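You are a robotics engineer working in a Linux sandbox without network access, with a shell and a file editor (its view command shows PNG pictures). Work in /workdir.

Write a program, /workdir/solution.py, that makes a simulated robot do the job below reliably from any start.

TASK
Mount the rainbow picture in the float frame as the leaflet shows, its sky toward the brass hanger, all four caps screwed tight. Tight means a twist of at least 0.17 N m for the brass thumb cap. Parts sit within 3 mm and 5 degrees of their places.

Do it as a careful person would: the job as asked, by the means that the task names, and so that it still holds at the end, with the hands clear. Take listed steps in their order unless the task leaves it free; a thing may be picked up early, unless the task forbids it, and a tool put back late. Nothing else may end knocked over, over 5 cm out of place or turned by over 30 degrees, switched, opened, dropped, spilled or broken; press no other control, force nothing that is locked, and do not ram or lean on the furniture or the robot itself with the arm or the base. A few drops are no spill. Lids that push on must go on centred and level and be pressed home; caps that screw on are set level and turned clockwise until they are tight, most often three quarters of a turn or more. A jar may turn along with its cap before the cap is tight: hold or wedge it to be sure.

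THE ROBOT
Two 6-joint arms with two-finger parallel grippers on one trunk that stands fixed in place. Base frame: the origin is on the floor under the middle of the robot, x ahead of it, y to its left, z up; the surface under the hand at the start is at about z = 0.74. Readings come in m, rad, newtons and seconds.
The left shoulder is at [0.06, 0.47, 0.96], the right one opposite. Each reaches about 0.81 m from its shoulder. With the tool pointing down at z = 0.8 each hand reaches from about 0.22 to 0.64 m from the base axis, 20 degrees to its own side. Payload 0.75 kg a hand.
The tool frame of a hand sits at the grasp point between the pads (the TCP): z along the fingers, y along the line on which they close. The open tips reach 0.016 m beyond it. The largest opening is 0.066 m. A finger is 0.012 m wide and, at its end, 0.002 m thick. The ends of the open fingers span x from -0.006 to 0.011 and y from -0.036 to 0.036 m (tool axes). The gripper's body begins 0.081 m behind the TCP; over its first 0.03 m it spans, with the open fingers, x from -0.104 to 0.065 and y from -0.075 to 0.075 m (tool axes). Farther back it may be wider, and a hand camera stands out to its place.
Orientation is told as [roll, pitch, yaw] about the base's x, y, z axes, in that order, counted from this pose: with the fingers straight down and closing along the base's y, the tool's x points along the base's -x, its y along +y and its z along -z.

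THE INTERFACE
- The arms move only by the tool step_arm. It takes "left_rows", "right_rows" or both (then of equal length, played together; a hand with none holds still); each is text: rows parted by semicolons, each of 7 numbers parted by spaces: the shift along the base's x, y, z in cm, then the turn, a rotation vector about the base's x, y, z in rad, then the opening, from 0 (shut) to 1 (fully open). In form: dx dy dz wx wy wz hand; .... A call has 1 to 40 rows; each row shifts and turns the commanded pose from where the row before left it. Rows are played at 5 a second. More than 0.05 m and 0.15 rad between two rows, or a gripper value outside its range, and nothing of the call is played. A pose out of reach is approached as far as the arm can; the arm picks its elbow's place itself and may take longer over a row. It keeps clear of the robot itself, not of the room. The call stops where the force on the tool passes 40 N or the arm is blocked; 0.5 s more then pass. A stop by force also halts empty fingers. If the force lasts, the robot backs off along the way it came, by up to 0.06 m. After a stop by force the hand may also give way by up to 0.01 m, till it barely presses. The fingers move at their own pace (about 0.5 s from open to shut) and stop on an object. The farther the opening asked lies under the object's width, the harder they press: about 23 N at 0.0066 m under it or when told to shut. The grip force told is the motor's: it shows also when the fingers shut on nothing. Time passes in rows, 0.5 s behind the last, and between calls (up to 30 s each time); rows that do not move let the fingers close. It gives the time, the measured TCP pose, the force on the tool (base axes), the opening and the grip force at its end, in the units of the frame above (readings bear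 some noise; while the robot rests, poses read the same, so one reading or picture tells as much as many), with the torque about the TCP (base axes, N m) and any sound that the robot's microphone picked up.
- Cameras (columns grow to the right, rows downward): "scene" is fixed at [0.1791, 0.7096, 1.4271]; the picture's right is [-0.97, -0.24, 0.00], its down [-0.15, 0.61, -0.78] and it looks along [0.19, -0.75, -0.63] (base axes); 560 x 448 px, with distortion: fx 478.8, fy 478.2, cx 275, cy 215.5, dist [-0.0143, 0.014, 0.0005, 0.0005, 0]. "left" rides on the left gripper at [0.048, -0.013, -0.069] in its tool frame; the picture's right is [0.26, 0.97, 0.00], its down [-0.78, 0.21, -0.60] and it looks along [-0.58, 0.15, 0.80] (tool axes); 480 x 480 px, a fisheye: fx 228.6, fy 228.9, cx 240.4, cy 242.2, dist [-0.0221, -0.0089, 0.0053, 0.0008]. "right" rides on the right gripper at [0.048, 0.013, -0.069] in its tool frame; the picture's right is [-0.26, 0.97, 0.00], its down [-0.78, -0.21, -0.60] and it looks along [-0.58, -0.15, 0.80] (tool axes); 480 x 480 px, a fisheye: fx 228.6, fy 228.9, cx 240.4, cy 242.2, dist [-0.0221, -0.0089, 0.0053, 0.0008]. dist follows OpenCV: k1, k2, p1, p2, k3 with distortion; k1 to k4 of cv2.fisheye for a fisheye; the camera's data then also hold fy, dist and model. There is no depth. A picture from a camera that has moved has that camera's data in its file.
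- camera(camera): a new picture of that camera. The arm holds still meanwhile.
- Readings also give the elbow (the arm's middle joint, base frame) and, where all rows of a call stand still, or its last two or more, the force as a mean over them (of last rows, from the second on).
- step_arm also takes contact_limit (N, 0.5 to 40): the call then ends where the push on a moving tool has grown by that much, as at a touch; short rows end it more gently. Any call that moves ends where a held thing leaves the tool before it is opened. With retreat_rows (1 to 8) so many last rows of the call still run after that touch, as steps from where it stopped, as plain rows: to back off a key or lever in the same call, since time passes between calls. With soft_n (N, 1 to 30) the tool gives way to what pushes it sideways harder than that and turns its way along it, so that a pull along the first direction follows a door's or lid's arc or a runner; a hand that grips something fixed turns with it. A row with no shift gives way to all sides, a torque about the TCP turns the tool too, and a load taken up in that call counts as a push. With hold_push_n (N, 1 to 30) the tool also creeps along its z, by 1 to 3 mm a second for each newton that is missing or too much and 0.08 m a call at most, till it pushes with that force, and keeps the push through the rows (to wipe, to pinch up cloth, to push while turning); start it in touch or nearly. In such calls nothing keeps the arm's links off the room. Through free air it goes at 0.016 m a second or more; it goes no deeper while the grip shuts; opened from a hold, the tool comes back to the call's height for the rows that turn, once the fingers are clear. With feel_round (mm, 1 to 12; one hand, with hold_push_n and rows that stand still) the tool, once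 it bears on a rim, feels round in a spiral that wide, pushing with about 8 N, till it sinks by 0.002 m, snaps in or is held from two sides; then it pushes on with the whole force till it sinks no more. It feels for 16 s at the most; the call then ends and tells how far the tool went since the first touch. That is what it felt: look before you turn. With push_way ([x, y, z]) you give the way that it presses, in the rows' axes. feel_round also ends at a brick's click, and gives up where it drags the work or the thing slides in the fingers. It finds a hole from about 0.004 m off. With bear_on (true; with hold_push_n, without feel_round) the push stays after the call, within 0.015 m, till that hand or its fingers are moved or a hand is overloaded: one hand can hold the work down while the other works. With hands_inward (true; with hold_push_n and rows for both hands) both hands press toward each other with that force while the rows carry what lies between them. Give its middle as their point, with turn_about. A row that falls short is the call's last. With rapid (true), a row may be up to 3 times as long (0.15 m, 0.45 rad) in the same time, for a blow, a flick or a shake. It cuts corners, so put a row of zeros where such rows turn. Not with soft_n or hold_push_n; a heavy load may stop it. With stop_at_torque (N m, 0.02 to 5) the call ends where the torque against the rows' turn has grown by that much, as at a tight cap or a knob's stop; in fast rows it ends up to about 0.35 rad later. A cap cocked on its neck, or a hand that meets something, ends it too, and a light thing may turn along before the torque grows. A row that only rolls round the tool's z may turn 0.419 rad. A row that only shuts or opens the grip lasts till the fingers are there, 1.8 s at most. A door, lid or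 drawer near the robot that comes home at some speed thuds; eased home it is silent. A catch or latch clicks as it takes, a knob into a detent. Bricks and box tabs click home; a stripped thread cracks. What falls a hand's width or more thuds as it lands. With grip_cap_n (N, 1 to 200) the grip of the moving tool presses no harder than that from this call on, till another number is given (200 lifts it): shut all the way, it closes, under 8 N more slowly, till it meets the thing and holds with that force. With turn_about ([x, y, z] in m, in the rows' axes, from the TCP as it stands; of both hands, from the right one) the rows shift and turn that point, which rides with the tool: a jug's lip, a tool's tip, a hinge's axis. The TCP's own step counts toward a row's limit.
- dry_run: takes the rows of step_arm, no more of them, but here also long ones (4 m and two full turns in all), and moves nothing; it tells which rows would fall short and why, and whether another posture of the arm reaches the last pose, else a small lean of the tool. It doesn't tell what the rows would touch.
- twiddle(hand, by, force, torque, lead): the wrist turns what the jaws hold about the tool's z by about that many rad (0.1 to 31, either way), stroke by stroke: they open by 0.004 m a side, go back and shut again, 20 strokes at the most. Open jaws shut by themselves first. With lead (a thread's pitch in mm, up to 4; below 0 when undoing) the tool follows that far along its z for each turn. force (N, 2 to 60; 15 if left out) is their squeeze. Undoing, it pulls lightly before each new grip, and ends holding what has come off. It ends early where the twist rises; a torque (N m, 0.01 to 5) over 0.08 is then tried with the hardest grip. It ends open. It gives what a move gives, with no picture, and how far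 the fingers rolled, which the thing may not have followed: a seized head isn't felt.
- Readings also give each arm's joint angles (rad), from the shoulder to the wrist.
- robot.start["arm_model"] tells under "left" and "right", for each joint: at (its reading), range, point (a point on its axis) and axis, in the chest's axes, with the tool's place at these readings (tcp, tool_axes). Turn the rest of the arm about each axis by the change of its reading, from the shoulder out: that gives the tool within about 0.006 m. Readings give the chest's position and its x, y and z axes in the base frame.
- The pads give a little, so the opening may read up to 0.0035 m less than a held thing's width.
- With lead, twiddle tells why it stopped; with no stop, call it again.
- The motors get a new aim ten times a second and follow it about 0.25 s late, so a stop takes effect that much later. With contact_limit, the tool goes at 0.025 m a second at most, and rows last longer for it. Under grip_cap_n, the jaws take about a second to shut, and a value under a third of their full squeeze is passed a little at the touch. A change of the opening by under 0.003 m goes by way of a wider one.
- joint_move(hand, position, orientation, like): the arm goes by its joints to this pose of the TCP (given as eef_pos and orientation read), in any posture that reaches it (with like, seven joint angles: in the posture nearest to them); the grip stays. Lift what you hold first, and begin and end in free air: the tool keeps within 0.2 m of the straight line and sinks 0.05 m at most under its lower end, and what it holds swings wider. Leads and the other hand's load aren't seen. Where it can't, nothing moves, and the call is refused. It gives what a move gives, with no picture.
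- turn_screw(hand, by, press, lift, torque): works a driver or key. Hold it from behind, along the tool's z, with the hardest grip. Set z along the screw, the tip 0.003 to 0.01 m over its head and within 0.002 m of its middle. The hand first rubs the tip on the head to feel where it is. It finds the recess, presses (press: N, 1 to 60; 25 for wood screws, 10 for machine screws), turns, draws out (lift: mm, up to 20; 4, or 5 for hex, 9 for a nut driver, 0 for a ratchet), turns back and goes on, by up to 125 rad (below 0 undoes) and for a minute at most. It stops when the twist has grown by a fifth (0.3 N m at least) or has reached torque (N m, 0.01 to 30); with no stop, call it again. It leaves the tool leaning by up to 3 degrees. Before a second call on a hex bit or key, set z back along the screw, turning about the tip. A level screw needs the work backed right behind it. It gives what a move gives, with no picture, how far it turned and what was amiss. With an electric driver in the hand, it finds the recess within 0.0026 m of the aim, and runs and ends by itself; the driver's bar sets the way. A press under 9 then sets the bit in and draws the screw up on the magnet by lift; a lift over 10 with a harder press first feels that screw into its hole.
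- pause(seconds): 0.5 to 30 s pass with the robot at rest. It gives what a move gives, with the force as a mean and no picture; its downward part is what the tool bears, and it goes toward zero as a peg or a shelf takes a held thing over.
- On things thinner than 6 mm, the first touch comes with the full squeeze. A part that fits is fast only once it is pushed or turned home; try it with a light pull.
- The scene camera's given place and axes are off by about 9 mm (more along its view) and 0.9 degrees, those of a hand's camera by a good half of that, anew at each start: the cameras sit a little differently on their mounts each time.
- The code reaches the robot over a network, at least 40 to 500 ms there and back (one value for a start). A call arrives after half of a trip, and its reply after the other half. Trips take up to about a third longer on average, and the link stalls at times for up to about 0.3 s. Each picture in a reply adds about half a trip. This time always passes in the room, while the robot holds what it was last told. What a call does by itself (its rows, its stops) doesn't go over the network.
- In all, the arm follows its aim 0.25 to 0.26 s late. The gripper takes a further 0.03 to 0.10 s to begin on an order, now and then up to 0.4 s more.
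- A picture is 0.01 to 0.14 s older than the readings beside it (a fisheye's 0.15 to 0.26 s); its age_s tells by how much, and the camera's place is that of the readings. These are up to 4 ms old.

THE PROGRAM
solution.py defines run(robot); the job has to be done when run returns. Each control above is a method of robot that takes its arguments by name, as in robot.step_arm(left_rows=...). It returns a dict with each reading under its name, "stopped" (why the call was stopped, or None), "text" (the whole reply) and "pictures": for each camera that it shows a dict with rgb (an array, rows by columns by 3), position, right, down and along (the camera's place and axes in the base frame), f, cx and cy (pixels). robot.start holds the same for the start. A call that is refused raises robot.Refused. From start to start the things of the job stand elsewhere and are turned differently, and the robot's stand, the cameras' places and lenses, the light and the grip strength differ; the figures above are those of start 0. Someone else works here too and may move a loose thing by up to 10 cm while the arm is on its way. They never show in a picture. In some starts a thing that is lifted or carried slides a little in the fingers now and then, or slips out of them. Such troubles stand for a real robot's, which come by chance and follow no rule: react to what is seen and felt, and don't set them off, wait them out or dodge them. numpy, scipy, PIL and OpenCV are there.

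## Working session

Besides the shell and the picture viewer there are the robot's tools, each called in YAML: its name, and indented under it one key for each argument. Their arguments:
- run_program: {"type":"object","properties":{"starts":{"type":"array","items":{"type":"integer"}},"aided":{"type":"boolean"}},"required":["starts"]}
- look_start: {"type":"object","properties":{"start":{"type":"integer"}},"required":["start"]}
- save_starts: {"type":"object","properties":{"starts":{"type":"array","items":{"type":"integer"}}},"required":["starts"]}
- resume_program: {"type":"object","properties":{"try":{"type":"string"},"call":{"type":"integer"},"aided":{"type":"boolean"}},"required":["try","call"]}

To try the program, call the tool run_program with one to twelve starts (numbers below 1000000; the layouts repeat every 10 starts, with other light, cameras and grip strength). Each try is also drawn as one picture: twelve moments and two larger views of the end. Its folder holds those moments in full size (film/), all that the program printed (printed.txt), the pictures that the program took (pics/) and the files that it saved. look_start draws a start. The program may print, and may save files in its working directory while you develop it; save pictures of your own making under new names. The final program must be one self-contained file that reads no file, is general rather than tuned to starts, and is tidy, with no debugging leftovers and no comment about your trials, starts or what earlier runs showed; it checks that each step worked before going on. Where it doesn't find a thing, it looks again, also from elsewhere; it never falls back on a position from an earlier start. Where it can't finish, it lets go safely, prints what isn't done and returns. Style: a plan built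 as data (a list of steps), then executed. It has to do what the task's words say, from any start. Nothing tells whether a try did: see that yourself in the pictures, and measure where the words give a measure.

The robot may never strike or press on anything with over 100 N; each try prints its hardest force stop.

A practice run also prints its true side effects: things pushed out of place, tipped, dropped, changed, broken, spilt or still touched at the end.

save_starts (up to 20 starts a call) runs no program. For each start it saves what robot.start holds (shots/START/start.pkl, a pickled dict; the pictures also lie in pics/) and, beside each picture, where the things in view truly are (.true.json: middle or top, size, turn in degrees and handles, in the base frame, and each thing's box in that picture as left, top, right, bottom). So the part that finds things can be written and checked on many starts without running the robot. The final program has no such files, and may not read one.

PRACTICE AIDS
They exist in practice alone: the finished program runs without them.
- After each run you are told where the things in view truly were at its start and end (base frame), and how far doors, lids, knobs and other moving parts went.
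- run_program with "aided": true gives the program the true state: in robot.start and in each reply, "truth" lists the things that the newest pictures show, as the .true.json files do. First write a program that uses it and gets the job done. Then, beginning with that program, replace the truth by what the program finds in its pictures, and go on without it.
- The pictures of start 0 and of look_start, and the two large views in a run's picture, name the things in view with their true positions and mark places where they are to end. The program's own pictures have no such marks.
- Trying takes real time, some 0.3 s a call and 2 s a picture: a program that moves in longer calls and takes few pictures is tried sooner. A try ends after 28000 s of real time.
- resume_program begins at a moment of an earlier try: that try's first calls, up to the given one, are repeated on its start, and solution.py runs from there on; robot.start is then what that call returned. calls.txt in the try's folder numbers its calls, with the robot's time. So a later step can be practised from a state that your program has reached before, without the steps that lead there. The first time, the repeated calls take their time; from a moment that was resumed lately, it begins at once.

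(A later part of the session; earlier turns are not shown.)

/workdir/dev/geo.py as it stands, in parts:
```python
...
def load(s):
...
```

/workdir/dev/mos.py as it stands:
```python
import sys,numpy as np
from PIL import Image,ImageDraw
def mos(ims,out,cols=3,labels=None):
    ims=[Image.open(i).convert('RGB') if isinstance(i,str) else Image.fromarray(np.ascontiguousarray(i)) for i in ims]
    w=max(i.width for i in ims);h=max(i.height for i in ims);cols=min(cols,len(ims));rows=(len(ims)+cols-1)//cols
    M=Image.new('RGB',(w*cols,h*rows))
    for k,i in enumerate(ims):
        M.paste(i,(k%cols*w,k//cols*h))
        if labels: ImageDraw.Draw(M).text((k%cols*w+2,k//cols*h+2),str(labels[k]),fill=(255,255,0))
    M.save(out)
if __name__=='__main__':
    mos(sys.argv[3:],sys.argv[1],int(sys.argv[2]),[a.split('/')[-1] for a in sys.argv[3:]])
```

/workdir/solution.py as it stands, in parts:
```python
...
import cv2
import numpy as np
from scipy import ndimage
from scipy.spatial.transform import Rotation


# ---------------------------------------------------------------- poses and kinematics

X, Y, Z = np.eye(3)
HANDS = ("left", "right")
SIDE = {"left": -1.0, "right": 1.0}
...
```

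```bash
cd /workdir && ls runs/011_start50 && grep -n "screw on" runs/011_start5*/out.txt | cut -c1-150 && cd dev && python scr.py '011_*' 4 | cut -c1-200 | head -50
```

```text
calls.txt
film
film.png
log.pkl
out.txt
pics
printed.txt
solution.py
runs/011_start50/out.txt:132:298  == screw on the top left cap t=637 [0.1 -0.5] 0.05 T(-0 0 34 y-90 t0)
runs/011_start50/out.txt:201:517  == screw on the top right cap t=1130 [-0.3 1.3] 0.79 T(1 2 34 y-89 t0)
runs/011_start50/out.txt:230:602  == screw on the bottom left cap t=1347 [1.1 7.9] 0.69 T(2 8 34 y-90 t0)
runs/011_start50/out.txt:260:684  == screw on the bottom right cap t=1538 [-0.2 10.8] 0.33 T(-0 11 34 y-90 t0)
runs/011_start51/out.txt:108:239  == screw on the top left cap t=518 [0.4 0.3] 0.04 T(0 0 34 y-90 t0)
runs/011_start51/out.txt:159:365  == screw on the top right cap t=805 [-3.1 -0.3] 0.07 T(-4 -2 34 y-90 t0)
runs/011_start51/out.txt:184:439  == screw on the bottom left cap t=1002 [-5.9 -3.9] -0.97 T(-6 -4 34 y-91 t0)
runs/011_start51/out.txt:210:514  == screw on the bottom right cap t=1213 [-7.5 -13.0] 0.13 T(-9 -5 34 y-92 t0)
runs/011_start52/out.txt:114:249  == screw on the top left cap t=597 [0.2 0.0] 0.08 T(-0 0 34 y-90 t0)
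runs/011_start52/out.txt:163:395  == screw on the top right cap t=967 [0.3 4.4] 1.44 T(-0 5 34 y-88 t0)
runs/011_start52/out.txt:191:467  == screw on the bottom left cap t=1178 [-0.3 5.1] 1.53 T(-0 6 34 y-89 t0)
runs/011_start52/out.txt:216:538  == screw on the bottom right cap t=1396 [-2.6 6.9] 1.90 T(-3 7 34 y-88 t0)
runs/011_start54/out.txt:117:270  == screw on the top left cap t=565 [0.8 0.2] 0.12 T(0 0 34 y-90 t0)
runs/011_start54/out.txt:194:511  == screw on the top right cap t=1059 [-6.6 -0.6] -2.38 T(-5 -3 34 y-92 t0)
runs/011_start54/out.txt:382:1051  == screw on the bottom left cap t=2007 [-14.3 -11.3] -5.82 T(-8 -12 34 y-95 t0)
runs/011_start54/out.txt:425:1176  == screw on the bottom right cap t=2285 [-31.0 -12.8] -1.19 T(-24 -11 34 y-90 t0)
runs/011_start55/out.txt:124:270  == screw on the top left cap t=515 [0.2 0.1] 0.21 T(0 0 34 y-90 t0)
runs/011_start55/out.txt:174:427  == screw on the top right cap t=820 [-1.7 3.1] 2.12 T(-2 4 34 y-88 t0)
runs/011_start55/out.txt:201:512  == screw on the bottom left cap t=1021 [-4.3 1.3] 0.67 T(-5 2 34 y-89 t0)
runs/011_start55/out.txt:228:583  == screw on the bottom right cap t=1211 [-7.4 4.9] 1.33 T(-7 4 34 y-89 t0)
runs/011_start56/out.txt:115:258  == screw on the top left cap t=513 [0.7 0.3] -0.08 T(-0 0 34 y-90 t0)
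runs/011_start56/out.txt:166:414  == screw on the top right cap t=890 [-1.6 7.8] 2.62 T(-1 8 34 y-87 t0)
runs/011_start56/out.txt:198:509  == screw on the bottom left cap t=1164 [5.0 0.6] 1.09 T(4 -7 34 y-91 t0)
runs/011_start56/out.txt:226:588  == screw on the bottom right cap t=1373 [-2.7 2.1] -2.16 T(-5 1 34 y-92 t0)
runs/011_start57/out.txt:101:221  == screw on the top left cap t=449 [1.3 -2.0] -0.09 T(1 -2 34 y-90 t0)
runs/011_start57/out.txt:150:365  == screw on the top right cap t=788 [-1.6 -0.7] 0.39 T(-1 2 34 y-89 t0)
runs/011_start57/out.txt:182:456  == screw on the bottom left cap t=1025 [-1.9 0.8] -0.03 T(-1 10 34 y-89 t0)
runs/011_start57/out.txt:209:536  == screw on the bottom right cap t=1230 [-12.2 10.1] 1.59 T(-7 10 34 y-89 t0)
runs/011_start59/out.txt:101:229  == screw on the top left cap t=500 [-0.0 -0.4] 0.48 T(-0 -1 34 y-90 t0)
runs/011_start59/out.txt:152:357  == screw on the top right cap t=812 [-1.2 1.7] 1.47 T(-2 3 34 y-88 t0)
runs/011_start59/out.txt:180:445  == screw on the bottom left cap t=1041 [-3.8 -1.9] 0.16 T(-3 0 34 y-90 t0)
runs/011_start59/out.txt:209:531  == screw on the bottom right cap t=1256 [-4.6 3.0] 0.33 T(4 -3 34 y-91 t0)
50 l 16 F30 free 12 sd 2.6 121/23 121/21 121/28 121/16 end 120
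50 r 7 F30 free 15 sd 3.2 156/13 19/30 24/-16 25/-25 end 25
50 l 6 F31 free 19 sd 2.0 -155/22 154/20 26/-34 26/-23 end 26
50 r 6 F30 free 11 sd 2.6 -160/15 149/8 17/-49 18/-5 end 18
51 r 16 F33 free 5 sd 3.8 -93/-3 7/20 14/-26 15/-33 end 15
51 r 6 F33 free 14 sd 1.2 -154/15 155/14 27/-40 27/-16 end 27
51 r 6 F33 free 16 sd 2.5 -154/13 155/20 17/-6 19/-11 end 19
51 r 6 F32 free 18 sd 2.3 -154/20 155/17 29/-18 29/-37 end 29
52 l 13 F33 free 15 sd 4.7 -177/12 -51/14 15/-42 20/-31 end 20
52 r 6 F33 free 13 sd 3.3 -153/14 155/15 20/-32 20/-30 end 20
52 l 6 F34 free 16 sd 2.2 -154/19 154/16 26/-47 28/-45 end 28
52 r 6 F33 free 13 sd 3.3 -154/12 156/15 21/-21 21/-24 end 21
54 r 31 F33 free -5 sd 3.7 -176/-13 -156/26 -158/-2 -159/-6 end -159
54 r 49 F33 free 12 sd 20.8 30/-32 30/-28 30/-27 30/-27 end 30
54 r 12 F33 free 9 sd 11.3 -153/16 9/23 163/-38 164/-17 end 164
54 r 8 F33 free 13 sd 2.9 27/-42 29/33 29/-23 29/-26 end 29
55 l 17 F30 free -3 sd 2.5 9/24 18/24 18/-16 20/-21 end 20
55 r 6 F30 free 11 sd 3.1 -154/8 153/16 20/-37 20/-35 end 20
55 l 6 F30 free 13 sd 2.6 -152/14 157/12 19/-42 52/-35 end 52
55 r 7 F30 free 16 sd 4.6 156/9 23/49 22/-37 28/-30 end 28
56 l 19 F22 free 11 sd 3.4 22/27 23/28 23/31 24/31 end 24
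56 r 8 F22 free 9 sd 1.2 12/18 57/26 58/-13 58/-13 end 58
56 l 7 F22 free 13 sd 0.8 154/13 19/49 21/-34 21/-15 end 21
56 r 9 F22 free 12 sd 9.7 20/28 22/24 22/-5 23/-5 end 23
57 l 17 F30 free 8 sd 2.8 145/36 148/38 161/-22 172/-26 end 171
57 r 8 F30 free 14 sd 3.1 26/-21 29/37 29/-27 29/-11 end 29
57 l 6 F30 free 11 sd 3.8 -155/11 154/17 21/-10 22/-5 end 22
57 r 18 F30 free -4 sd 16.5 23/-18 24/51 24/-29 24/-26 end 24
59 l 11 F33 free 12 sd 3.4 109/19 -103/12 16/-35 17/-23 end 17
59 r 7 F33 free 14 sd 1.4 157/13 20/32 20/-30 22/-27 end 22
59 l 6 F33 free 15 sd 2.8 -153/15 157/15 24/-11 25/-10 end 25
59 r 7 F33 free 16 sd 2.3 154/14 21/45 26/-12 26/-26 end 26
```

```bash
cd /workdir && grep -n "twiddle" dev/*.py | cut -c1-220; grep -l twiddle runs/*/calls.txt; sed -n 132,232p runs/011_start50/out.txt | cut -c1-170
```

```text
dev/e1.py:15:        r=rig.note(R.twiddle(hand='right',by=3.,force=20,torque=.25,lead=1.5)); R.say(r['time'],r['right_ft_torque'],A.width); v=rig.look(A); R.say(gap(at(0),v.tool)*1e3,R.tell('cap',s),R.tell('back'))
runs/006_start0/calls.txt
runs/007_start0/calls.txt
298  == screw on the top left cap t=637 [0.1 -0.5] 0.05 T(-0 0 34 y-90 t0)
298  pick cap(-135 58 16)0.75 left cost 0.04 lean -6
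301   refit pick 0.57 [-135.3 57.9 16.5] T(-135 58 17 y154 t0) sup 0.84
303   refit pick 0.65 [-135.1 58.1 16.5] T(-135 58 17 y154 t0) sup 0.75
305   refit pick 0.53 [-135.2 58.0 16.5] T(-135 58 17 y154 t0) sup 0.71
307   refit pick 0.62 [-135.2 58.3 16.5] T(-135 58 17 y154 t0) sup 0.69
308   caught 22.80 [0.8 0.0 -0.3]
309  !! step_arm stopped in row 9 (left hand): the held thing left the tool; the commanded pose is now the measured one {'stopped in row 9 (left hand)': 'the held thing l
309  TROUBLE the left arm was held up on its way
310  LOST cap(-135 58 16)0.75 slipped out of the hand 0.00 T(-133 104 16 y-160 t180)
317  parts cap(113 -159 16)0.77 cap(105 -294 16)0.75 cap(234 -304 8)0.71
349   hollow 1 [7.4 12.2 16.3]
349  inspect cap(-133 104 16)0.75 -> capU(-133 104 16)0.59 T(-133 104 16 y-160 t180)
349  parts cap(113 -159 16)0.77 cap(105 -294 16)0.75 cap(234 -304 8)0.71 capU(-133 104 16)0.59
349  TROUBLE a cap slipped out of the hand
350  pick capU(-133 104 16)0.59 right cost 4.11 lean 135
353   refit pick 0.53 [-133.0 103.7 16.5] T(-133 104 16 y-160 t180) sup 0.81
355   refit pick 0.50 [-133.0 104.9 16.5] T(-133 104 16 y-160 t180) sup 0.79
357   refit pick 0.46 [-133.2 104.7 16.5] T(-133 104 16 y-160 t180) sup 0.79
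358   caught 21.50 [-0.1 0.0 0.8]
360   load bring 0.40 0.48 [-0.0 -0.1 -0.3 -3.5] at [-134.4 59.2 44.8] T(-134 60 45 y-1 t86) sup 0.61 F [-4.0 -5.7 5.1]
362   load steer 0.39 0.50 [-0.0 -0.1 0.0 -1.2] at [-135.6 59.9 27.4] T(-135 61 29 y-2 t85) sup 0.52 F [-1.4 -3.4 3.5]
366   refit release 0.61 [-135.6 60.3 20.9] T(-136 61 21 y-2 t85) sup 0.76
366  pick capL85(-136 60 21)0.59 left cost 1.42 lean -56
369   refit pick 0.66 [-135.5 60.9 20.9] T(-136 61 21 y-2 t85) sup 0.86
371   refit pick 0.69 [-135.6 60.8 20.9] T(-136 61 21 y-2 t85) sup 0.75
373   refit pick 0.72 [-135.8 61.2 20.9] T(-136 61 21 y-2 t85) sup 0.67
375   refit pick 0.70 [-135.9 61.4 20.9] T(-136 61 21 y-2 t85) sup 0.67
376   caught 22.70 [0.6 -0.0 0.2]
378   load bring 0.71 0.72 [-0.5 -0.2 -0.8 8.2] at [62.6 87.0 83.5] T(62 86 83 y137 t2) sup 0.83 F [-10.8 6.7 3.5]
380   load steer 0.65 0.70 [-0.5 -0.2 -0.8 8.7] at [61.2 83.7 73.2] T(60 82 73 y137 t3) sup 0.82 F [-5.1 3.7 3.3]
382   load steer 0.70 0.72 [-0.4 -0.2 -0.9 8.4] at [60.8 84.2 73.0] T(60 83 73 y137 t3) sup 0.82 F [-3.2 1.8 3.2]
384   load steer 0.65 0.67 [-0.5 -0.2 -0.7 7.6] at [59.2 86.9 69.2] T(58 85 69 y136 t2) sup 0.83 F [-12.2 6.9 3.1]
386   load slip_on 0.71 0.76 [-0.3 -0.1 -1.2 14.2] at [60.9 86.7 60.5] T(59 85 60 y137 t0) sup 0.81 F [-12.8 9.5 7.1]
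386  slip_on True
389   refit release 0.81 [60.6 86.2 60.4] T(59 85 60 y137 t0) sup 0.86
401   close l [-0.5 -0.4 1.1]
403   turn l 0.20 2.80 2.80 True M [1.0 -25.0 14.0] w 22.70 29.70 T(58 87 60 y-23 t0) [0.2 -0.2]
410   close l [-0.6 0.1 -0.9]
412   turn l 0.20 2.80 2.80 True M [-21.0 -11.0 16.0] w 22.80 29.60 T(58 87 59 y176 t0) [-0.7 0.6]
421   close l [0.3 0.1 -0.5]
423   turn l 0.20 2.80 2.80 True M [10.0 -7.0 18.0] w 22.90 29.90 T(58 87 59 y17 t0) [-0.8 1.2]
428   close l [-1.0 0.2 -0.5]
430   turn l 0.20 2.80 2.80 True M [4.0 -11.0 15.0] w 22.50 30.40 T(59 87 59 y-143 t0) [-0.6 0.6]
440   close l [1.9 -1.2 0.6]
442   turn l 0.20 2.80 2.80 True M [-13.0 -22.0 14.0] w 23.00 30.10 T(59 87 58 y58 t0) [-0.2 0.8]
447   close l [-0.6 0.5 0.0]
449   turn l 0.20 2.80 2.80 True M [2.0 -15.0 13.0] w 22.70 30.00 T(59 87 58 y-101 t0) [-0.1 0.5]
452   close l [0.8 -0.9 -0.0]
454   turn l 0.20 2.80 2.80 True M [10.0 -3.0 14.0] w 22.90 30.50 T(59 87 57 y98 t0) [-0.2 0.9]
457   close l [0.7 -0.8 -0.3]
459   turn l 0.20 2.80 2.80 True M [-22.0 -22.0 19.0] w 22.70 30.20 T(60 87 57 y-62 t0) [-0.3 1.1]
462   close l [0.3 -1.2 0.3]
464   turn l 0.20 2.80 2.80 True M [29.0 13.0 25.0] w 23.10 30.20 T(60 86 56 y136 t0) [0.0 0.9]
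467   close l [-0.0 -0.4 -0.4]
469  !! step_arm stopped in row 5 (left hand): the torque grew by the amount asked; the commanded pose is now the measured one {'stopped in row 5 (left hand)': 'the torqu
469   turn l 0.20 2.80 0.41 False M [-32.0 6.0 -42.0] w 22.60 30.10 T(60 87 56 y121 t0) [0.5 0.2]
476   close l [-0.8 0.2 -1.7]
478   turn l 0.20 2.80 2.80 True M [-12.0 -21.0 26.0] w 22.30 29.80 T(60 86 56 y37 t0) [-0.1 0.4]
483   close l [-0.9 -0.1 -1.3]
485   turn l 0.20 2.80 2.80 True M [-6.0 -17.0 31.0] w 22.90 30.20 T(60 87 56 y26 t0) [0.1 0.0]
492   close l [0.7 -0.7 0.7]
494   turn l 0.20 2.80 2.80 True M [0.0 -9.0 25.0] w 22.90 30.40 T(59 87 56 y17 t0) [-0.4 0.8]
499   close l [-1.0 0.8 -0.0]
501   turn l 0.20 2.80 2.80 True M [-12.0 -10.0 24.0] w 23.20 30.10 T(60 88 56 y17 t0) [-0.5 0.7]
506   close l [0.7 -0.7 1.4]
508   turn l 0.20 2.80 2.80 True M [-15.0 1.0 30.0] w 22.90 29.90 T(60 88 56 y17 t0) [-0.3 1.2]
513   close l [-0.1 -0.4 0.0]
515   turn l 0.20 2.80 2.80 True M [-6.0 -21.0 21.0] w 22.70 29.40 T(60 88 56 y17 t0) [-0.3 1.3]
517  == screw on the top right cap t=1130 [-0.3 1.3] 0.79 T(1 2 34 y-89 t0)
517  pick cap(113 -159 16)0.77 right cost 0.00 lean -0
520   refit pick 0.65 [113.1 -159.5 16.5] T(113 -159 16 y131 t0) sup 0.82
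522   refit pick 0.63 [113.3 -159.8 16.5] T(113 -159 16 y131 t0) sup 0.86
524   refit pick 0.56 [113.3 -159.6 16.5] T(113 -159 16 y131 t0) sup 0.80
526   refit pick 0.57 [113.4 -159.8 16.5] T(113 -159 16 y131 t0) sup 0.77
527   caught 22.80 [0.4 -0.0 0.7]
529   load bring 0.66 0.69 [0.0 0.1 -0.7 5.4] at [60.5 -81.1 85.1] T(60 -81 84 y131 t0) sup 0.79 F [0.7 1.1 2.5]
531   load steer 0.66 0.70 [0.1 0.1 -0.9 6.4] at [61.6 -84.4 71.0] T(62 -84 70 y131 t0) sup 0.79 F [-0.6 0.9 2.7]
533   load steer 0.67 0.71 [0.2 0.1 -0.9 7.2] at [61.1 -83.3 72.8] T(62 -83 71 y131 t1) sup 0.80 F [1.5 1.1 3.3]
535   load slip_on 0.69 0.72 [0.2 0.1 -0.9 6.9] at [61.3 -82.5 61.2] T(61 -83 60 y131 t0) sup 0.76 F [-7.9 -6.8 7.0]
535  slip_on True
538   refit release 0.67 [61.6 -82.8 60.4] T(61 -83 60 y131 t0) sup 0.81
544   close r [0.3 -1.3 -0.2]
547   turn r 0.00 5.40 5.40 True M [10.0 17.0 10.0] w 22.60 29.80 T(60 -84 60 y-178 t0) [0.3 1.3]
553   close r [-0.1 -0.7 0.2]
556   turn r 0.00 5.40 5.40 True M [-14.0 9.0 18.0] w 22.90 30.00 T(61 -84 59 y-127 t0) [-0.2 0.3]
562   close r [1.1 -1.1 0.0]
565   turn r 0.00 5.40 5.40 True M [-19.0 22.0 16.0] w 23.00 29.90 T(61 -84 58 y-76 t0) [0.2 0.4]
573   close r [-0.5 0.7 0.7]
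576   turn r 0.00 5.40 5.40 True M [-13.0 31.0 13.0] w 23.00 29.90 T(61 -84 57 y-25 t0) [0.6 0.2]
580   close r [0.3 0.6 -0.4]
583   turn r 0.00 5.40 5.40 True M [12.0 -4.0 30.0] w 22.90 30.30 T(60 -84 56 y112 t0) [0.5 0.5]
589   close r [0.7 -0.9 0.5]
591  !! step_arm stopped in row 18 (right hand): the held thing left the tool; the commanded pose is now the measured one {'stopped in row 18 (right hand)': 'the held thi
591   turn r 0.00 5.40 1.80 False M [-3.0 12.0 -16.0] w 0.00 22.50 T(64 -75 56 y108 t0) [0.2 0.6]
598   close r [0.8 1.7 0.6]
600  !! step_arm stopped in row 13 (right hand): the torque grew by the amount asked; the commanded pose is now the measured one {'stopped in row 13 (right hand)': 'the t
600   turn r 0.00 5.40 1.37 False M [7.0 3.0 -25.0] w 22.90 29.90 T(62 -76 56 y106 t0) [1.1 7.9]
602  == screw on the bottom left cap t=1347 [1.1 7.9] 0.69 T(2 8 34 y-90 t0)
602  pick cap(234 -304 8)0.71 right cost 2.95 lean -11
604   refit pick 0.61 [233.1 -305.6 7.5] T(233 -304 8 y-149 t0) sup 0.48
```

```bash
cd /workdir/dev && python scr.py '011_start5[4567]' 32 | cut -c1-330; python - <<'E'
import pickle,glob,collections
c=collections.Counter()
for d in sorted(glob.glob('/workdir/runs/011_*')):
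    P=pickle.load(open(d+'/log.pkl','rb'))
    for n,k,r in P['log']:
        for a in r: c[a if not a.startswith('stopped in') else 'stopped in']+=1
print(c)
print(P['log'][-3][2].get('truth') or [r for _,_,r in P['log'] if r.get('truth')][-1]['truth'][:3])
E
grep -il "crack\|click\|thud" /workdir/runs/011*/calls.txt; tail -3 /workdir/runs/011_start50/calls.txt | cut -c1-300
```

```text
54 r 31 F33 free -5 sd 3.7 70/1 141/-8 -149/3 -80/-4 -10/-8 58/-4 127/-5 -163/-8 -94/1 -22/-4 48/2 119/2 -173/-2 -103/-5 -35/-5 35/-8 105/2 175/3 -114/-5 -45/-1 12/26 18/22 20/-22 80/28 110/13 172/26 -176/16 -176/-13 -156/26 -158/-2 -159/-6 end -159
54 r 49 F33 free 12 sd 20.8 26/-31 26/-28 26/-26 26/-28 26/21 27/-16 27/-32 27/-29 28/29 27/-21 28/-18 28/-32 28/27 29/36 29/-27 29/-32 29/-23 29/-34 30/-36 30/-27 30/-29 29/-26 29/-36 30/30 30/-38 30/-32 30/-33 30/-31 30/-32 30/-28 30/-27 30/-27 end 30
54 r 12 F33 free 9 sd 11.3 173/18 -13/11 159/8 -31/10 136/6 -161/-14 8/9 37/-15 -153/16 9/23 163/-38 164/-17 end 164
54 r 8 F33 free 13 sd 2.9 -50/7 -102/12 -152/14 157/13 27/-42 29/33 29/-23 29/-26 end 29
55 l 17 F30 free -3 sd 2.5 103/-4 -153/1 -50/1 54/-5 159/-2 -97/-1 6/-3 109/-6 -148/-5 -43/-6 60/4 164/2 -92/-6 9/24 18/24 18/-16 20/-21 end 20
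55 r 6 F30 free 11 sd 3.1 -51/13 -103/9 -154/8 153/16 20/-37 20/-35 end 20
55 l 6 F30 free 13 sd 2.6 -51/16 -101/9 -152/14 157/12 19/-42 52/-35 end 52
55 r 7 F30 free 16 sd 4.6 -53/22 -105/15 -157/17 156/9 23/49 22/-37 28/-30 end 28
56 l 19 F22 free 11 sd 3.4 126/13 -107/10 20/12 146/10 -89/21 37/11 163/9 -70/10 56/13 -179/14 -52/12 13/25 19/31 21/30 21/34 22/27 23/28 23/31 24/31 end 24
56 r 8 F22 free 9 sd 1.2 -53/9 -105/7 -155/10 154/9 12/18 57/26 58/-13 58/-13 end 58
56 l 7 F22 free 13 sd 0.8 -53/12 -104/14 -156/13 154/13 19/49 21/-34 21/-15 end 21
56 r 9 F22 free 12 sd 9.7 -52/13 -105/11 -156/7 154/17 18/11 20/28 22/24 22/-5 23/-5 end 23
57 l 17 F30 free 8 sd 2.8 137/13 -84/7 54/9 -168/8 -30/7 109/5 -113/13 23/9 160/10 -64/16 15/33 142/35 145/37 145/36 148/38 161/-22 172/-26 end 171
57 r 8 F30 free 14 sd 3.1 -51/19 -103/14 -154/14 155/11 26/-21 29/37 29/-27 29/-11 end 29
57 l 6 F30 free 11 sd 3.8 -51/6 -102/11 -155/11 154/17 21/-10 22/-5 end 22
57 r 18 F30 free -4 sd 16.5 -50/12 -99/11 -145/6 165/10 16/-14 17/-17 19/-24 19/-31 19/-32 19/-30 19/-27 20/-8 21/-28 23/-6 23/-18 24/51 24/-29 24/-26 end 24
Counter({'stopped': 7175, 'truth': 7175, 'time': 4538, 'left_eef_pos': 4538, 'left_orientation': 4538, 'left_wrist_force': 4538, 'left_ft_torque': 4538, 'left_gripper_width': 4538, 'left_grasp_force': 4538, 'left_joint angles': 4538, 'left_elbow': 4538, 'right_eef_pos': 4538, 'right_orientation': 4538, 'right_wrist_force': 4538, 'right_ft_torque': 4538, 'right_gripper_width': 4538, 'right_grasp_force': 4538, 'right_joint angles': 4538, 'right_elbow': 4538, 'chest position': 4538, 'chest axes': 4538, "right joints allow a turn about the tool's z of": 2706, 'taken': 2637, "left joints allow a turn about the tool's z of": 1886, 'left_mean force': 954, 'right_mean force': 954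, 'stopped in': 113})
[{'name': 'rainbow gem panel', 'centre': [0.408, -0.058, 0.766], 'size': [0.2, 0.15, 0.005], 'yaw': -91.0, 'tilt': 0, 'foot_top_z': [0.763, 0.768]}, {'name': 'clear acrylic pane', 'centre': [0.408, -0.059, 0.787], 'size': [0.2, 0.15, 0.004], 'yaw': -91.0, 'tilt': 0, 'foot_top_z': [0.785, 0.789]}, {'name': 'silver spacer', 'centre': [0.47, 0.025, 0.776], 'size': [0.018, 0.018, 0.018], 'yaw': 61.0, 'tilt': 0, 'foot_top_z': [0.767, 0.785]}, {'name': 'silver spacer', 'centre': [0.35, 0.028, 0.776], 'size': [0.018, 0.018, 0.018], 'yaw': -136.0, 'tilt': 0, 'foot_top_z': [0.767, 0.785]}, {'name': 'silver spacer', 'centre': [0.346, -0.143, 0.776], 'size': [0.018, 0.018, 0.018], 'yaw': -109.0, 'tilt': 180, 'foot_top_z': [0.767, 0.785]}, {'name': 'silver spacer', 'centre': [0.466, -0.145, 0.776], 'size': [0.018, 0.018, 0.018], 'yaw': 178.0, 'tilt': 0, 'foot_top_z': [0.767, 0.785]}, {'name': 'brass thumb cap', 'centre': [0.466, -0.146, 0.796], 'size': [0.024, 0.024, 0.015], 'yaw': -155.0, 'tilt': 0, 'foot_top_z': [0.789, 0.804]}, {'name': 'brass thumb cap', 'centre': [0.47, 0.024, 0.796], 'size': [0.024, 0.024, 0.015], 'yaw': 51.0, 'tilt': 0, 'foot_top_z': [0.789, 0.804]}, {'name': 'brass thumb cap', 'centre': [0.35, 0.027, 0.796], 'size': [0.024, 0.024, 0.015], 'yaw': -92.0, 'tilt': 0, 'foot_top_z': [0.789, 0.804]}, {'name': 'brass thumb cap', 'centre': [0.346, -0.143, 0.796], 'size': [0.024, 0.024, 0.015], 'yaw': -130.0, 'tilt': 0, 'foot_top_z': [0.789, 0.804]}, {'name': 'walnut frame back', 'centre': [0.42, -0.06, 0.774], 'size': [0.23, 0.204, 0.049], 'yaw': -91.0, 'tilt': 0, 'foot_top_z': [0.749, 0.798]}, {'name': 'frame project board', 'centre': [0.397, -0.056, 0.756], 'size': [0.8, 0.32, 0.033], 'yaw': -90.0, 'tilt': 0, 'foot_top_z': [0.74, 0.773]}, {'name':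 'pink t-shirt', 'centre': [0.564, 0.485, 0.776], 'corners': [[0.429, 0.493, 0.746], [0.569, 0.395, 0.763], [0.66, 0.5, 0.788], [0.544, 0.579, 0.752]], 'top_z': 0.842, 'own_corners': [[0.557, 0.549, 0.745], [0.544, 0.517, 0.746], [0.583, 0.407, 0.745], [0.532, 0.563, 0.746]], 'lies_open': 0.2, 'neck': [0.596, 0.544, 0.777]}, {'name': 'float frame leaflet', 'centre': [0.726, -0.117, 0.873], 'size': [0.42, 0.193, 0.265], 'yaw': -95.0, 'tilt': 0, 'foot_top_z': [0.74, 1.005]}, {'name': 'white washing basket', 'centre': [0.665, 0.49, 0.77], 'size': [0.22, 0.5, 0.06], 'yaw': -90.0, 'tilt': 0, 'foot_top_z': [0.74, 0.8]}]
759 1734.7 s step_arm
760 1735.5 s step_arm
761 1738.3 s step_arm
```

```bash
cd /workdir && sed -n 128,152p runs/011_start57/out.txt | cut -c1-170; cat runs/011_start57/printed.txt; cat dev/setup0.py dev/e4.py | cut -c1-260; python - <<'E'
import pickle
P=pickle.load(open('/workdir/runs/011_start57/log.pkl','rb'))
for i in range(312,330): 
    n,k,r=P['log'][i]; print(i,n,{a:(b if not isinstance(b,str) else (b.count(';')+1,b[:60])) for a,b in k.items()})
E
```

```text
294   close l [-0.3 0.8 -0.7]
296   turn l 0.20 2.40 2.40 True M [0.0 -54.0 18.0] w 21.40 30.10 T(60 85 57 y-49 t0) [-0.7 -4.2]
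299   close l [1.4 -0.5 0.5]
301   turn l 0.20 2.40 2.40 True M [-19.0 -20.0 16.0] w 22.10 30.00 T(60 85 57 y174 t0) [-0.3 -2.4]
308   close l [-1.4 0.0 -0.6]
310   turn l 0.20 2.40 2.40 True M [33.0 25.0 9.0] w 22.90 30.20 T(60 85 57 y38 t0) [-0.7 -2.0]
315   close l [0.5 -0.4 0.8]
317   turn l 0.20 2.40 2.40 True M [0.0 -7.0 35.0] w 22.40 29.40 T(60 85 56 y-41 t0) [-0.5 -2.1]
320   close l [0.4 -1.2 -1.2]
322   turn l 0.20 2.40 2.40 True M [7.0 -8.0 36.0] w 22.90 30.20 T(59 87 56 y-168 t0) [-0.6 -1.8]
327   close l [-0.6 0.2 -1.1]
329   turn l 0.20 2.40 2.40 True M [2.0 -8.0 39.0] w 22.90 29.80 T(60 86 56 y-171 t0) [-1.0 -0.7]
334   close l [-0.5 -0.3 0.4]
336   turn l 0.20 2.40 2.40 True M [-10.0 -5.0 39.0] w 23.00 30.00 T(60 86 56 y-171 t0) [-0.7 -0.8]
345   close l [0.4 -0.1 -0.3]
347   turn l 0.20 2.40 2.40 True M [-2.0 -9.0 41.0] w 22.70 30.00 T(61 86 56 y-174 t0) [-0.6 -1.2]
350   close l [1.1 0.6 -1.0]
352  !! step_arm stopped in row 4 (left hand): the torque grew by the amount asked; the commanded pose is now the measured one {'stopped in row 4 (left hand)': 'the torqu
352   turn l 0.20 2.40 0.26 False M [-10.0 -9.0 -24.0] w 22.30 30.10 T(59 87 56 y173 t0) [-0.5 -1.6]
361   close l [-0.1 -0.4 -1.2]
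363  !! step_arm stopped in row 4 (left hand): the torque grew by the amount asked; the commanded pose is now the measured one {'stopped in row 4 (left hand)': 'the torqu
363   turn l 0.20 2.40 0.25 False M [-10.0 -9.0 -28.0] w 22.70 30.00 T(58 87 56 y163 t0) [-1.6 -0.7]
365  == screw on the top right cap t=788 [-1.6 -0.7] 0.39 T(-1 2 34 y-89 t0)
365  pick cap(52 -396 16)0.71 right cost 0.00 lean -0
368   refit pick 0.68 [52.0 -395.7 16.5] T(52 -395 16 y121 t0) sup 0.77
While trying to screw on the bottom right cap: a cap came off its stud.
The picture is mounted.
def setup(R):
    rig=Rig(R)
    rig.board,rig.back,rig.panel,rig.pane=Board(pose([-.01,0,0])),Back(pose()),Panel(pose([-.07,.27,REST_TOP])),Pane(pose([-.07,-.27,REST_TOP]))
    rig.landmarks=[rig.board,rig.back,rig.panel,rig.pane]; rig.solids=[rig.back,rig.panel]
    for arm in rig.arms:
        arm.base=pose(-R.O); v=View(R.start['pictures'][arm.hand]); ok=arm.calibrate_mount(v); f=rig.locate(arm,rig.place_view(arm,v)); R.say(ok,f.support(v))
    for arm in rig.arms:
        s=SIDE[arm.hand]
        for p,yaw,lean in (((-.05,.24,.2),.5,0),((0,.2,.11),1.2,.4),((-.08,.3,.12),-.5,-.2),((-.08,.33,.2),.3,0)):
            rig.swing(arm,pose(np.array(p)*(1,-s,1),aim_axes(s*yaw,lean))); A=arm.actual; v=rig.look(arm); R.say(arm.hand,round(v.fit.support(v),2),gap(A,v.tool)*1e3)
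    return rig
def servo(R,rig,arm,T,tol=.0008,n=4):
    for i in range(n):
        rig.move(arm,T); v=rig.look(arm); e=gap(v.tool,T); R.say('  servo',e*1e3,'read',gap(arm.actual,v.tool)[:3]*1e3)
        if np.linalg.norm(e[:2])<tol and abs(e[2])<2*tol: break
def pinch_axes(yaw,pitch,flip):
    z=heading(yaw)*np.cos(pitch)-Z*np.sin(pitch); x=flip*np.cross(Z,heading(yaw)); return np.column_stack([x,np.cross(z,x),z])
def run(robot):
    R=Rec(robot)
    try: main(R)
    finally: R.save()
def screw_test(rig,index):
    kit=rig.kit; cap=cap_on(kit,index); total=0; still=0; force=(200,10,15,200)[index]
    def rel():
        c=min(R.things('cap'),key=lambda t:np.linalg.norm(t[0]-cap.place)); return np.radians(c[1]-R.things('back')[0][1])
    for n in range(40):
        arm,lean,y0,y1=best_stroke(rig,cap); z=max(Cap.seat,Cap.rest-total/2/np.pi*.001)
        centre=lambda:kit.back.stud(index,z)
        if n==0 or (arm,lean)!=last: rig.clear_way(arm); approach(rig,arm,lambda:screwing_pose(centre(),y0,lean),SCREW_OPENING)
        else: rig.move(arm,*[screwing_pose(c,y,lean) for y in np.linspace(yaw,y0,14)],pace=FAST)
        last=arm,lean
        for k in range(3):
            kit.back.play=.003; v=rig.look(arm); cap.T=pose(centre()); s=refit(kit,[v],cap,.003); e=gap(screwing_pose(centre(),y0,lean),v.tool)
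            R.say(' at',lean,y0-y1,e*1e3,'cap-stud',(cap.place-centre())[:2]*1e3,'back',kit.back.place[:2]*1e3,np.degrees(bearing(kit.back.T[:3,0])))
            if np.linalg.norm(e[:3])<.002: break
            rig.move(arm,screwing_pose(centre(),y0,lean))
        rig.play({arm:[arm.aim]},0.0,grip_cap_n=force); c=centre()-Z*.001; yaw=y0; R.say(' shut',arm.width*1e3,R.last[arm.hand+'_grasp_force'],arm.torque*100)
        while yaw>y1+.05 and still<2:
            d=min(yaw-y1,max(.25,min(2.8,25-total))); r0=rel()
            ok=rig.move(arm,*[screwing_pose(c,y,lean) for y in np.linspace(yaw,yaw-d,10)[1:]],pace=FAST if d>.3 else .008,stop_at_torque=.6); yaw-=d; got=wrap(r0-rel()); total+=got
            R.say('  turn',d,got,'tot',total,'F',arm.force,'M',arm.torque*100,'w',arm.width*1e3,R.tell('cap',cap.place),R.tell('back'))
            still=still+1 if got<.2*d and total>20 else 0
        rig.grip(arm,SCREW_OPENING)
        if still>=2: break
    rig.play({arm:[arm.aim]},SCREW_OPENING,grip_cap_n=200); rig.move(arm,aloft(arm.T)); kit.back.play=.01; rig.look(arm)
    if R.things('back'):
        c,y,_=R.things('back')[0]; A=turn(Z*np.radians(y+90)); kit.back.T=pose(c*(1,1,0)-A@X*.012,A); kit.back.play=.003; rig.look(arm)
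PLAN[-4:]=[s for i,st in enumerate(PLAN[-4:]) for s in (st,('screw',screw_test,i))]
312 step_arm {'left_rows': (23, '-0.26372 -0.40492 1.65257 -0.01237 -0.01290 0.06725 0.63636;')}
313 camera {'camera': (1, 'left')}
314 step_arm {'left_rows': (6, '-0.04757 -0.08665 1.92516 -0.01568 -0.01214 0.00127 0.63636;')}
315 camera {'camera': (1, 'left')}
316 step_arm {'left_rows': (1, '0.00000 0.00000 0.00000 0.00000 0.00000 0.00000 0.00000')}
317 step_arm {'left_rows': (23, '0.60871 0.01247 1.91113 -0.02367 -0.01936 -0.06692 0.00000;-'), 'stop_at_torque': 0.2}
318 step_arm {'left_rows': (1, '0.00000 0.00000 0.00000 0.00000 0.00000 0.00000 0.63636')}
319 step_arm {'left_rows': (23, '-0.26366 -0.40461 1.65139 -0.01234 -0.01289 0.06724 0.63636;')}
320 camera {'camera': (1, 'left')}
321 step_arm {'left_rows': (1, '0.00000 0.00000 0.00000 0.00000 0.00000 0.00000 0.00000')}
322 step_arm {'left_rows': (23, '0.39544 0.26561 1.52060 -0.01444 -0.01192 -0.06722 0.00000;-'), 'stop_at_torque': 0.2}
323 step_arm {'left_rows': (1, '0.00000 0.00000 0.00000 0.00000 0.00000 0.00000 0.63636')}
324 step_arm {'left_rows': (23, '-0.26385 -0.40437 1.65145 -0.01232 -0.01287 0.06724 0.63636;')}
325 camera {'camera': (1, 'left')}
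326 step_arm {'left_rows': (6, '-0.05283 0.02080 1.94650 -0.01503 -0.01064 0.00043 0.63636;-')}
327 camera {'camera': (1, 'left')}
328 step_arm {'left_rows': (1, '0.00000 0.00000 0.00000 0.00000 0.00000 0.00000 0.00000')}
329 step_arm {'left_rows': (23, '0.63947 -0.01431 1.95017 -0.02335 -0.01942 -0.06682 0.00000;'), 'stop_at_torque': 0.2}
```

```bash
cd /workdir && python - <<'E'
import pickle
P=pickle.load(open('/workdir/runs/011_start57/log.pkl','rb'))
calls=[(n,k) for n,k,r in P['log'][316:349]]
open('solution.py','w').write('CALLS='+repr(calls)+'''
import numpy as np
def run(robot):
    out=open('out.txt','w')
    for n,k in CALLS:
        r=getattr(robot,n)(**k)
        c=[t for t in r['truth'] if 'cap' in t['name'] and t['centre'][2]>.79]
        print(n,r['text'][:3000],c,file=out)
''')
E
```

```text
(no output)
```

resume_program:
  try: "011_start57"
  call: 315
  aided: true

```text
start 57: the program ran to its end; ended at 756 s after 33 calls; force stops 0; side effects: none; picture: runs/012_start57/film.png
truly, at the start (base frame, m): rainbow gem panel middle [0.335, 0.215, 0.776], turned -90.0 degrees; clear acrylic pane middle [0.335, -0.325, 0.775], turned -90.0 degrees; silver spacer middle [0.524, 0.338, 0.758], turned -41.0 degrees; silver spacer middle [0.518, 0.209, 0.758], turned -108.0 degrees; silver spacer middle [0.57, 0.257, 0.749], turned -122.0 degrees; silver spacer middle [0.438, 0.288, 0.758], turned 146.0 degrees; brass thumb cap middle [0.486, -0.199, 0.756], turned 100.0 degrees; brass thumb cap middle [0.439, -0.328, 0.756], turned -86.0 degrees; brass thumb cap middle [0.457, -0.45, 0.756], turned 121.0 degrees; brass thumb cap middle [0.538, -0.315, 0.756], turned -156.0 degrees; walnut frame back middle [0.417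, -0.055, 0.774], turned -90.0 degrees; frame project board middle [0.395, -0.055, 0.756], turned -90.0 degrees; pink t-shirt middle [0.564, 0.485, 0.776], its own corners (two of the hem, then the upper outer ends) [[0.557, 0.549, 0.745], [0.544, 0.517, 0.746], [0.582, 0.407, 0.745], [0.532, 0.563, 0.746]], the middle of its top edge [0.596, 0.545, 0.777], 20% lying open
truly, at the end (base frame, m): rainbow gem panel middle [0.404, -0.054, 0.766], turned -89.0 degrees; clear acrylic pane middle [0.404, -0.054, 0.787], turned -90.0 degrees; silver spacer middle [0.343, 0.03, 0.776], turned -109.0 degrees; silver spacer middle [0.463, 0.033, 0.776], turned 179.0 degrees; silver spacer middle [0.346, -0.139, 0.776], turned -100.0 degrees; brass thumb cap middle [0.486, -0.199, 0.756], turned 100.0 degrees; brass thumb cap middle [0.439, -0.328, 0.756], turned -86.0 degrees; brass thumb cap middle [0.457, -0.45, 0.756], turned 120.0 degrees; brass thumb cap middle [0.463, 0.033, 0.796], turned -90.0 degrees; walnut frame back middle [0.416, -0.053, 0.774], turned -89.0 degrees; frame project board middle [0.395, -0.055, 0.756], turned -90.0 degrees; float frame leaflet middle [0.718, -0.028, 0.873], turned -99.0 degrees
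```

```bash
cd /workdir && head -c 3500 runs/012_start57/out.txt; echo; echo ....; grep -o "^[a-zA-Z_ ']*:" runs/012_start57/out.txt | sort | uniq -c; grep -o "'yaw': [-0-9.]*" runs/012_start57/out.txt | tr '\n' ' '; grep "left_ft_torque" runs/012_start57/out.txt | tr '\n' ' '
```

```text
step_arm time: 674.3
left_eef_pos: [0.4657, 0.0313, 0.8079]
left_orientation: [0.011, -0.194, 0.355]
left_wrist_force: [11.2, -12.0, 6.5]
left_mean force: [4.36, -4.82, 5.46]
left_ft_torque: [0.25, 0.27, -0.06]
left_gripper_width: 0.0226
left_grasp_force: 30.3
left_joint angles: [0.887, 1.056, 0.0, 0.689, -0.192, 1.347, 1.278]
left_elbow: [0.2425, 0.2443, 1.054]
right_eef_pos: [0.3482, -0.3809, 0.9975]
right_orientation: [0.002, 0.007, 0.295]
right_wrist_force: [0.1, -0.3, 0.3]
right_mean force: [-0.07, -0.02, 0.08]
right_ft_torque: [0.04, 0.02, 0.02]
right_gripper_width: 0.0379
right_grasp_force: 0.1
right_joint angles: [0.298, -0.159, 0.0, 1.96, 0.002, 1.349, 0.003]
right_elbow: [0.0713, -0.4659, 1.2645]
left joints allow a turn about the tool's z of: [4.189, -1.745]
chest position: [-0.0002, 0.0001, 0.9599]
chest axes: [[1.0, 0.0, 0.0002], [0.0, 1.0, 0.0], [-0.0002, 0.0, 1.0]] [{'name': 'brass thumb cap', 'centre': [0.465, 0.03, 0.797], 'size': [0.024, 0.024, 0.015], 'yaw': 37.0, 'tilt': 0, 'foot_top_z': [0.789, 0.804]}]
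step_arm time: 681.2
left_eef_pos: [0.4639, 0.0291, 0.8078]
left_orientation: [-0.002, -0.204, -2.04]
left_wrist_force: [-8.1, 5.4, 3.3]
left_ft_torque: [0.09, 0.06, 0.38]
left_gripper_width: 0.0223
left_grasp_force: 30.0
left_joint angles: [0.764, 1.051, 0.0, 0.7, 0.201, 1.337, -1.319]
left_elbow: [0.271, 0.2706, 1.0566]
right_eef_pos: [0.3482, -0.3809, 0.9975]
right_orientation: [0.002, 0.007, 0.295]
right_wrist_force: [1.6, -0.1, 0.5]
right_ft_torque: [0.03, 0.03, 0.0]
right_gripper_width: 0.0379
right_grasp_force: 0.1
right_joint angles: [0.298, -0.159, 0.0, 1.96, 0.002, 1.349, 0.003]
right_elbow: [0.0713, -0.4659, 1.2645]
left joints allow a turn about the tool's z of: [1.571, -4.363]
chest position: [-0.0002, 0.0001, 0.9599]
chest axes: [[1.0, 0.0, 0.0001], [0.0, 1.0, 0.0], [-0.0001, 0.0, 1.0]] [{'name': 'brass thumb cap', 'centre': [0.465, 0.03, 0.796], 'size': [0.024, 0.024, 0.015], 'yaw': -41.0, 'tilt': 0, 'foot_top_z': [0.789, 0.804]}]
step_arm time: 683.0
left_eef_pos: [0.4632, 0.0299, 0.8077]
left_orientation: [-0.006, -0.202, -2.042]
left_wrist_force: [-4.8, 3.2, -0.7]
left_mean force: [-1.2, 1.26, 0.33]
left_ft_torque: [0.01, -0.15, 0.05]
left_gripper_width: 0.0426
left_grasp_force: 0.1
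left_joint angles: [0.764, 1.051, 0.0, 0.7, 0.201, 1.34, -1.319]
left_elbow: [0.271, 0.2706, 1.0566]
right_eef_pos: [0.3482, -0.3809, 0.9975]
right_orientation: [0.002, 0.007, 0.295]
right_wrist_force: [0.3, -0.5, 0.8]
right_mean force: [0.04, 0.11, 0.04]
right_ft_torque: [0.02, 0.02, -0.01]
right_gripper_width: 0.0379
right_grasp_force: 0.1
right_joint angles: [0.298, -0.159, 0.0, 1.96, 0.002, 1.349, 0.003]
right_elbow: [0.0713, -0.4659, 1.2645]
left joints allow a turn about the tool's z of: [1.745, -4.363]
chest position: [-0.0001, 0.0001, 0.9599]
chest axes: [[1.0, 0.0, 0.0], [0.0, 1.0, 0.0], [0.0, 0.0, 1.0]] [{'name': 'brass thumb cap', 'centre': [0.465, 0.03, 0.796], 'size': [0.024, 0.024, 0.015], 'yaw': -41.0, 'tilt': 0, 'foot_top_z': [0.789, 0.804]}]
step_arm time: 688.2
left_eef_pos: [0.4648, 0.03, 0.8068]
left_orientation: [0.009, -0.194, 0.347]
left_wrist_force: [-12.5, 16.1, 2.0]
left_ft_torque: [-0.09, 0.04, -0.15]
left_gripper_width: 0.0426
left_grasp_force: 0.1
left_joint angles: [0.888, 1.056, 0.0, 0.693, -0.19, 1.34, 1.274]
left_elbow: [0.2439, 0.2444, 1.0555]
right_eef_pos: [0.3482, -0.3809, 0.9975]
right_orientation: [0.002, 0.007, 0.295]
right_wrist_force: [0.1, -0.7, 0.1]
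right_ft_torque: [0.0, 0.02,
....
     24 chest axes:
     24 chest position:
     24 left joints allow a turn about the tool's z of:
     24 left_eef_pos:
     24 left_elbow:
     24 left_ft_torque:
     24 left_grasp_force:
     24 left_gripper_width:
     24 left_joint angles:
     10 left_mean force:
     24 left_orientation:
     24 left_wrist_force:
     24 right_eef_pos:
     24 right_elbow:
     24 right_ft_torque:
     24 right_grasp_force:
     24 right_gripper_width:
     24 right_joint angles:
     10 right_mean force:
     24 right_orientation:
     24 right_wrist_force:
     24 step_arm time:
'yaw': 37.0 'yaw': -41.0 'yaw': -41.0 'yaw': -41.0 'yaw': -41.0 'yaw': -41.0 'yaw': -44.0 'yaw': -44.0 'yaw': -44.0 'yaw': -44.0 'yaw': -44.0 'yaw': -44.0 'yaw': -44.0 'yaw': -45.0 'yaw': -45.0 'yaw': -45.0 'yaw': -45.0 'yaw': -45.0 'yaw': -45.0 'yaw': -45.0 'yaw': -46.0 'yaw': -46.0 'yaw': -46.0 'yaw': -46.0 'yaw': -46.0 'yaw': -46.0 'yaw': -46.0 'yaw': -46.0 'yaw': -46.0 'yaw': -46.0 'yaw': -46.0 'yaw': -90.0 'yaw': -90.0 left_ft_torque: [0.25, 0.27, -0.06] left_ft_torque: [0.09, 0.06, 0.38] left_ft_torque: [0.01, -0.15, 0.05] left_ft_torque: [-0.09, 0.04, -0.15] left_ft_torque: [0.13, 0.06, -0.01] left_ft_torque: [0.35, 0.31, 0.23] left_ft_torque: [-0.03, -0.11, 0.01] left_ft_torque: [-0.07, 0.08, -0.12] left_ft_torque: [-0.19, 0.0, -0.14] left_ft_torque: [0.13, 0.25, -0.04] left_ft_torque: [-0.07, -0.04, 0.37] left_ft_torque: [-0.05, -0.12, 0.02] left_ft_torque: [-0.04, -0.03, -0.09] left_ft_torque: [0.13, 0.03, -0.02] left_ft_torque: [0.07, 0.22, -0.06] left_ft_torque: [-0.08, -0.06, 0.37] left_ft_torque: [0.01, -0.1, 0.0] left_ft_torque: [-0.06, -0.01, -0.12] left_ft_torque: [0.0, 0.11, -0.1] left_ft_torque: [0.06, 0.1, -0.07] left_ft_torque: [0.09, 0.06, -0.03]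 left_ft_torque: [-0.16, -0.03, -0.04] left_ft_torque: [0.02, 0.03, -0.21] left_ft_torque: [0.08, -0.01, -0.01] 
```

```bash
cd /workdir && cat dev/lib.py | head -30 | cut -c1-200; cat runs/011_start57/pics/001_*.json | cut -c1-600; ls runs/011_start57/pics | head -8; cat dev/fake.py | cut -c1-200
```

```text
import glob,pickle,json,sys,time
for _f in sorted(glob.glob('/workdir/src/[0-9]*.py')): exec(compile(open(_f).read(),_f,'exec'))
from mos import mos
np.set_printoptions(suppress=True,linewidth=200,precision=2)
def readT(rep,h): return pose(rep[h+'_eef_pos'],Rotation.from_euler('xyz',rep[h+'_orientation']).as_matrix()@DOWN)
def overlay(v,bodies,solids=(),S=1,mask=False):
    im=v.rgb.astype(np.uint8).copy()
    if mask: im[~v.free]=im[~v.free]//2+np.array([0,0,40],np.uint8)
    if S!=1: im=cv2.resize(im,None,fx=S,fy=S,interpolation=cv2.INTER_CUBIC)
    for b in bodies:
        for p in visible_marks(v,b,solids)[2]: cv2.circle(im,tuple(np.rint((p+.5)*S-.5).astype(int)),1,(255,0,255),-1)
    return im
def crop(im,c,r):
    x,y=np.clip(np.rint(c).astype(int),0,im.shape[0]-1); return cv2.copyMakeBorder(im,r,r,r,r,0)[y:y+2*r,x:x+2*r]
000_left.json
000_left.png
000_right.json
000_right.png
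000_scene.json
000_scene.png
004_left.json
004_left.png
# kinematic stand-in to catch exceptions before a real run
from lib import *
class FakeBot:
    Refused=type('Refused',(Exception,),{})
    def __init__(s,n):
        s.start=pickle.load(open(f'../shots/{n}/start.pkl','rb')); s.r={k:v for k,v in s.start.items()}; s.q={h:np.delete(s.r[h+'_joint angles'],2) for h in HANDS}; s.C={}; s.r['time']=0
        s.start['truth']=json.load(open(f'../shots/{n}/pics/000_right.true.json'))['things']
        for h in HANDS: a=Arm(h); a.aim=s.q[h]; s.C[h]=a.command()
    def step_arm(s,**k):
        s.r['text']=''; s.r['stopped']=None
        for h in HANDS:
            rows=k.get(h+'_rows','').split(';'); assert len(rows)<=40
            if not rows[0]: continue
            for row in rows:
                v=np.array(row.split(),float); assert np.linalg.norm(v[:3])<5 and np.linalg.norm(v[3:6])<.15 and 0<=v[6]<=1,v
                s.C[h]=nudged(s.C[h],np.r_[v[:3]/100,v[3:6]]); q=backward(h,s.C[h],s.q[h]); a,b=gravity_levers(h,q); q=q+a*(0,.027,.035,.07,.07,0)+b*(0,.038,0,0,0,0)
                if np.abs(q).max()>3.04 or not .1<q[4]<2.2: print('LIMIT',h,q)
                s.q[h]=np.clip(s.q[h],q-DEAD_BAND,q+DEAD_BAND)
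            T=forward(h,s.q[h]); s.r.update({h+'_eef_pos':T[:3,3],h+'_orientation':Rotation.from_matrix(T[:3,:3]@DOWN).as_euler('xyz'),h+'_joint angles':np.insert(s.q[h],2,0),h+'_gripper_width':v[6]*.
        s.r['time']+=.8+.2*n; return dict(s.r)
    def camera(s,camera):
        p=dict(s.start['pictures'][camera]); T=forward(camera,s.q[camera])@MOUNTS[camera]; p.update(rgb=p['rgb']*0,position=T[:3,3],right=T[:3,0],down=T[:3,1],along=T[:3,2]); return {'pictures':{camer
if __name__=='__main__':
    exec(open('../solution.py').read())
    for n in sys.argv[1:]: b=FakeBot(int(n)); run(b); print(n,b.r['time'])cat: 'runs/011_start57/pics/001_*.json': No such file or directory
```

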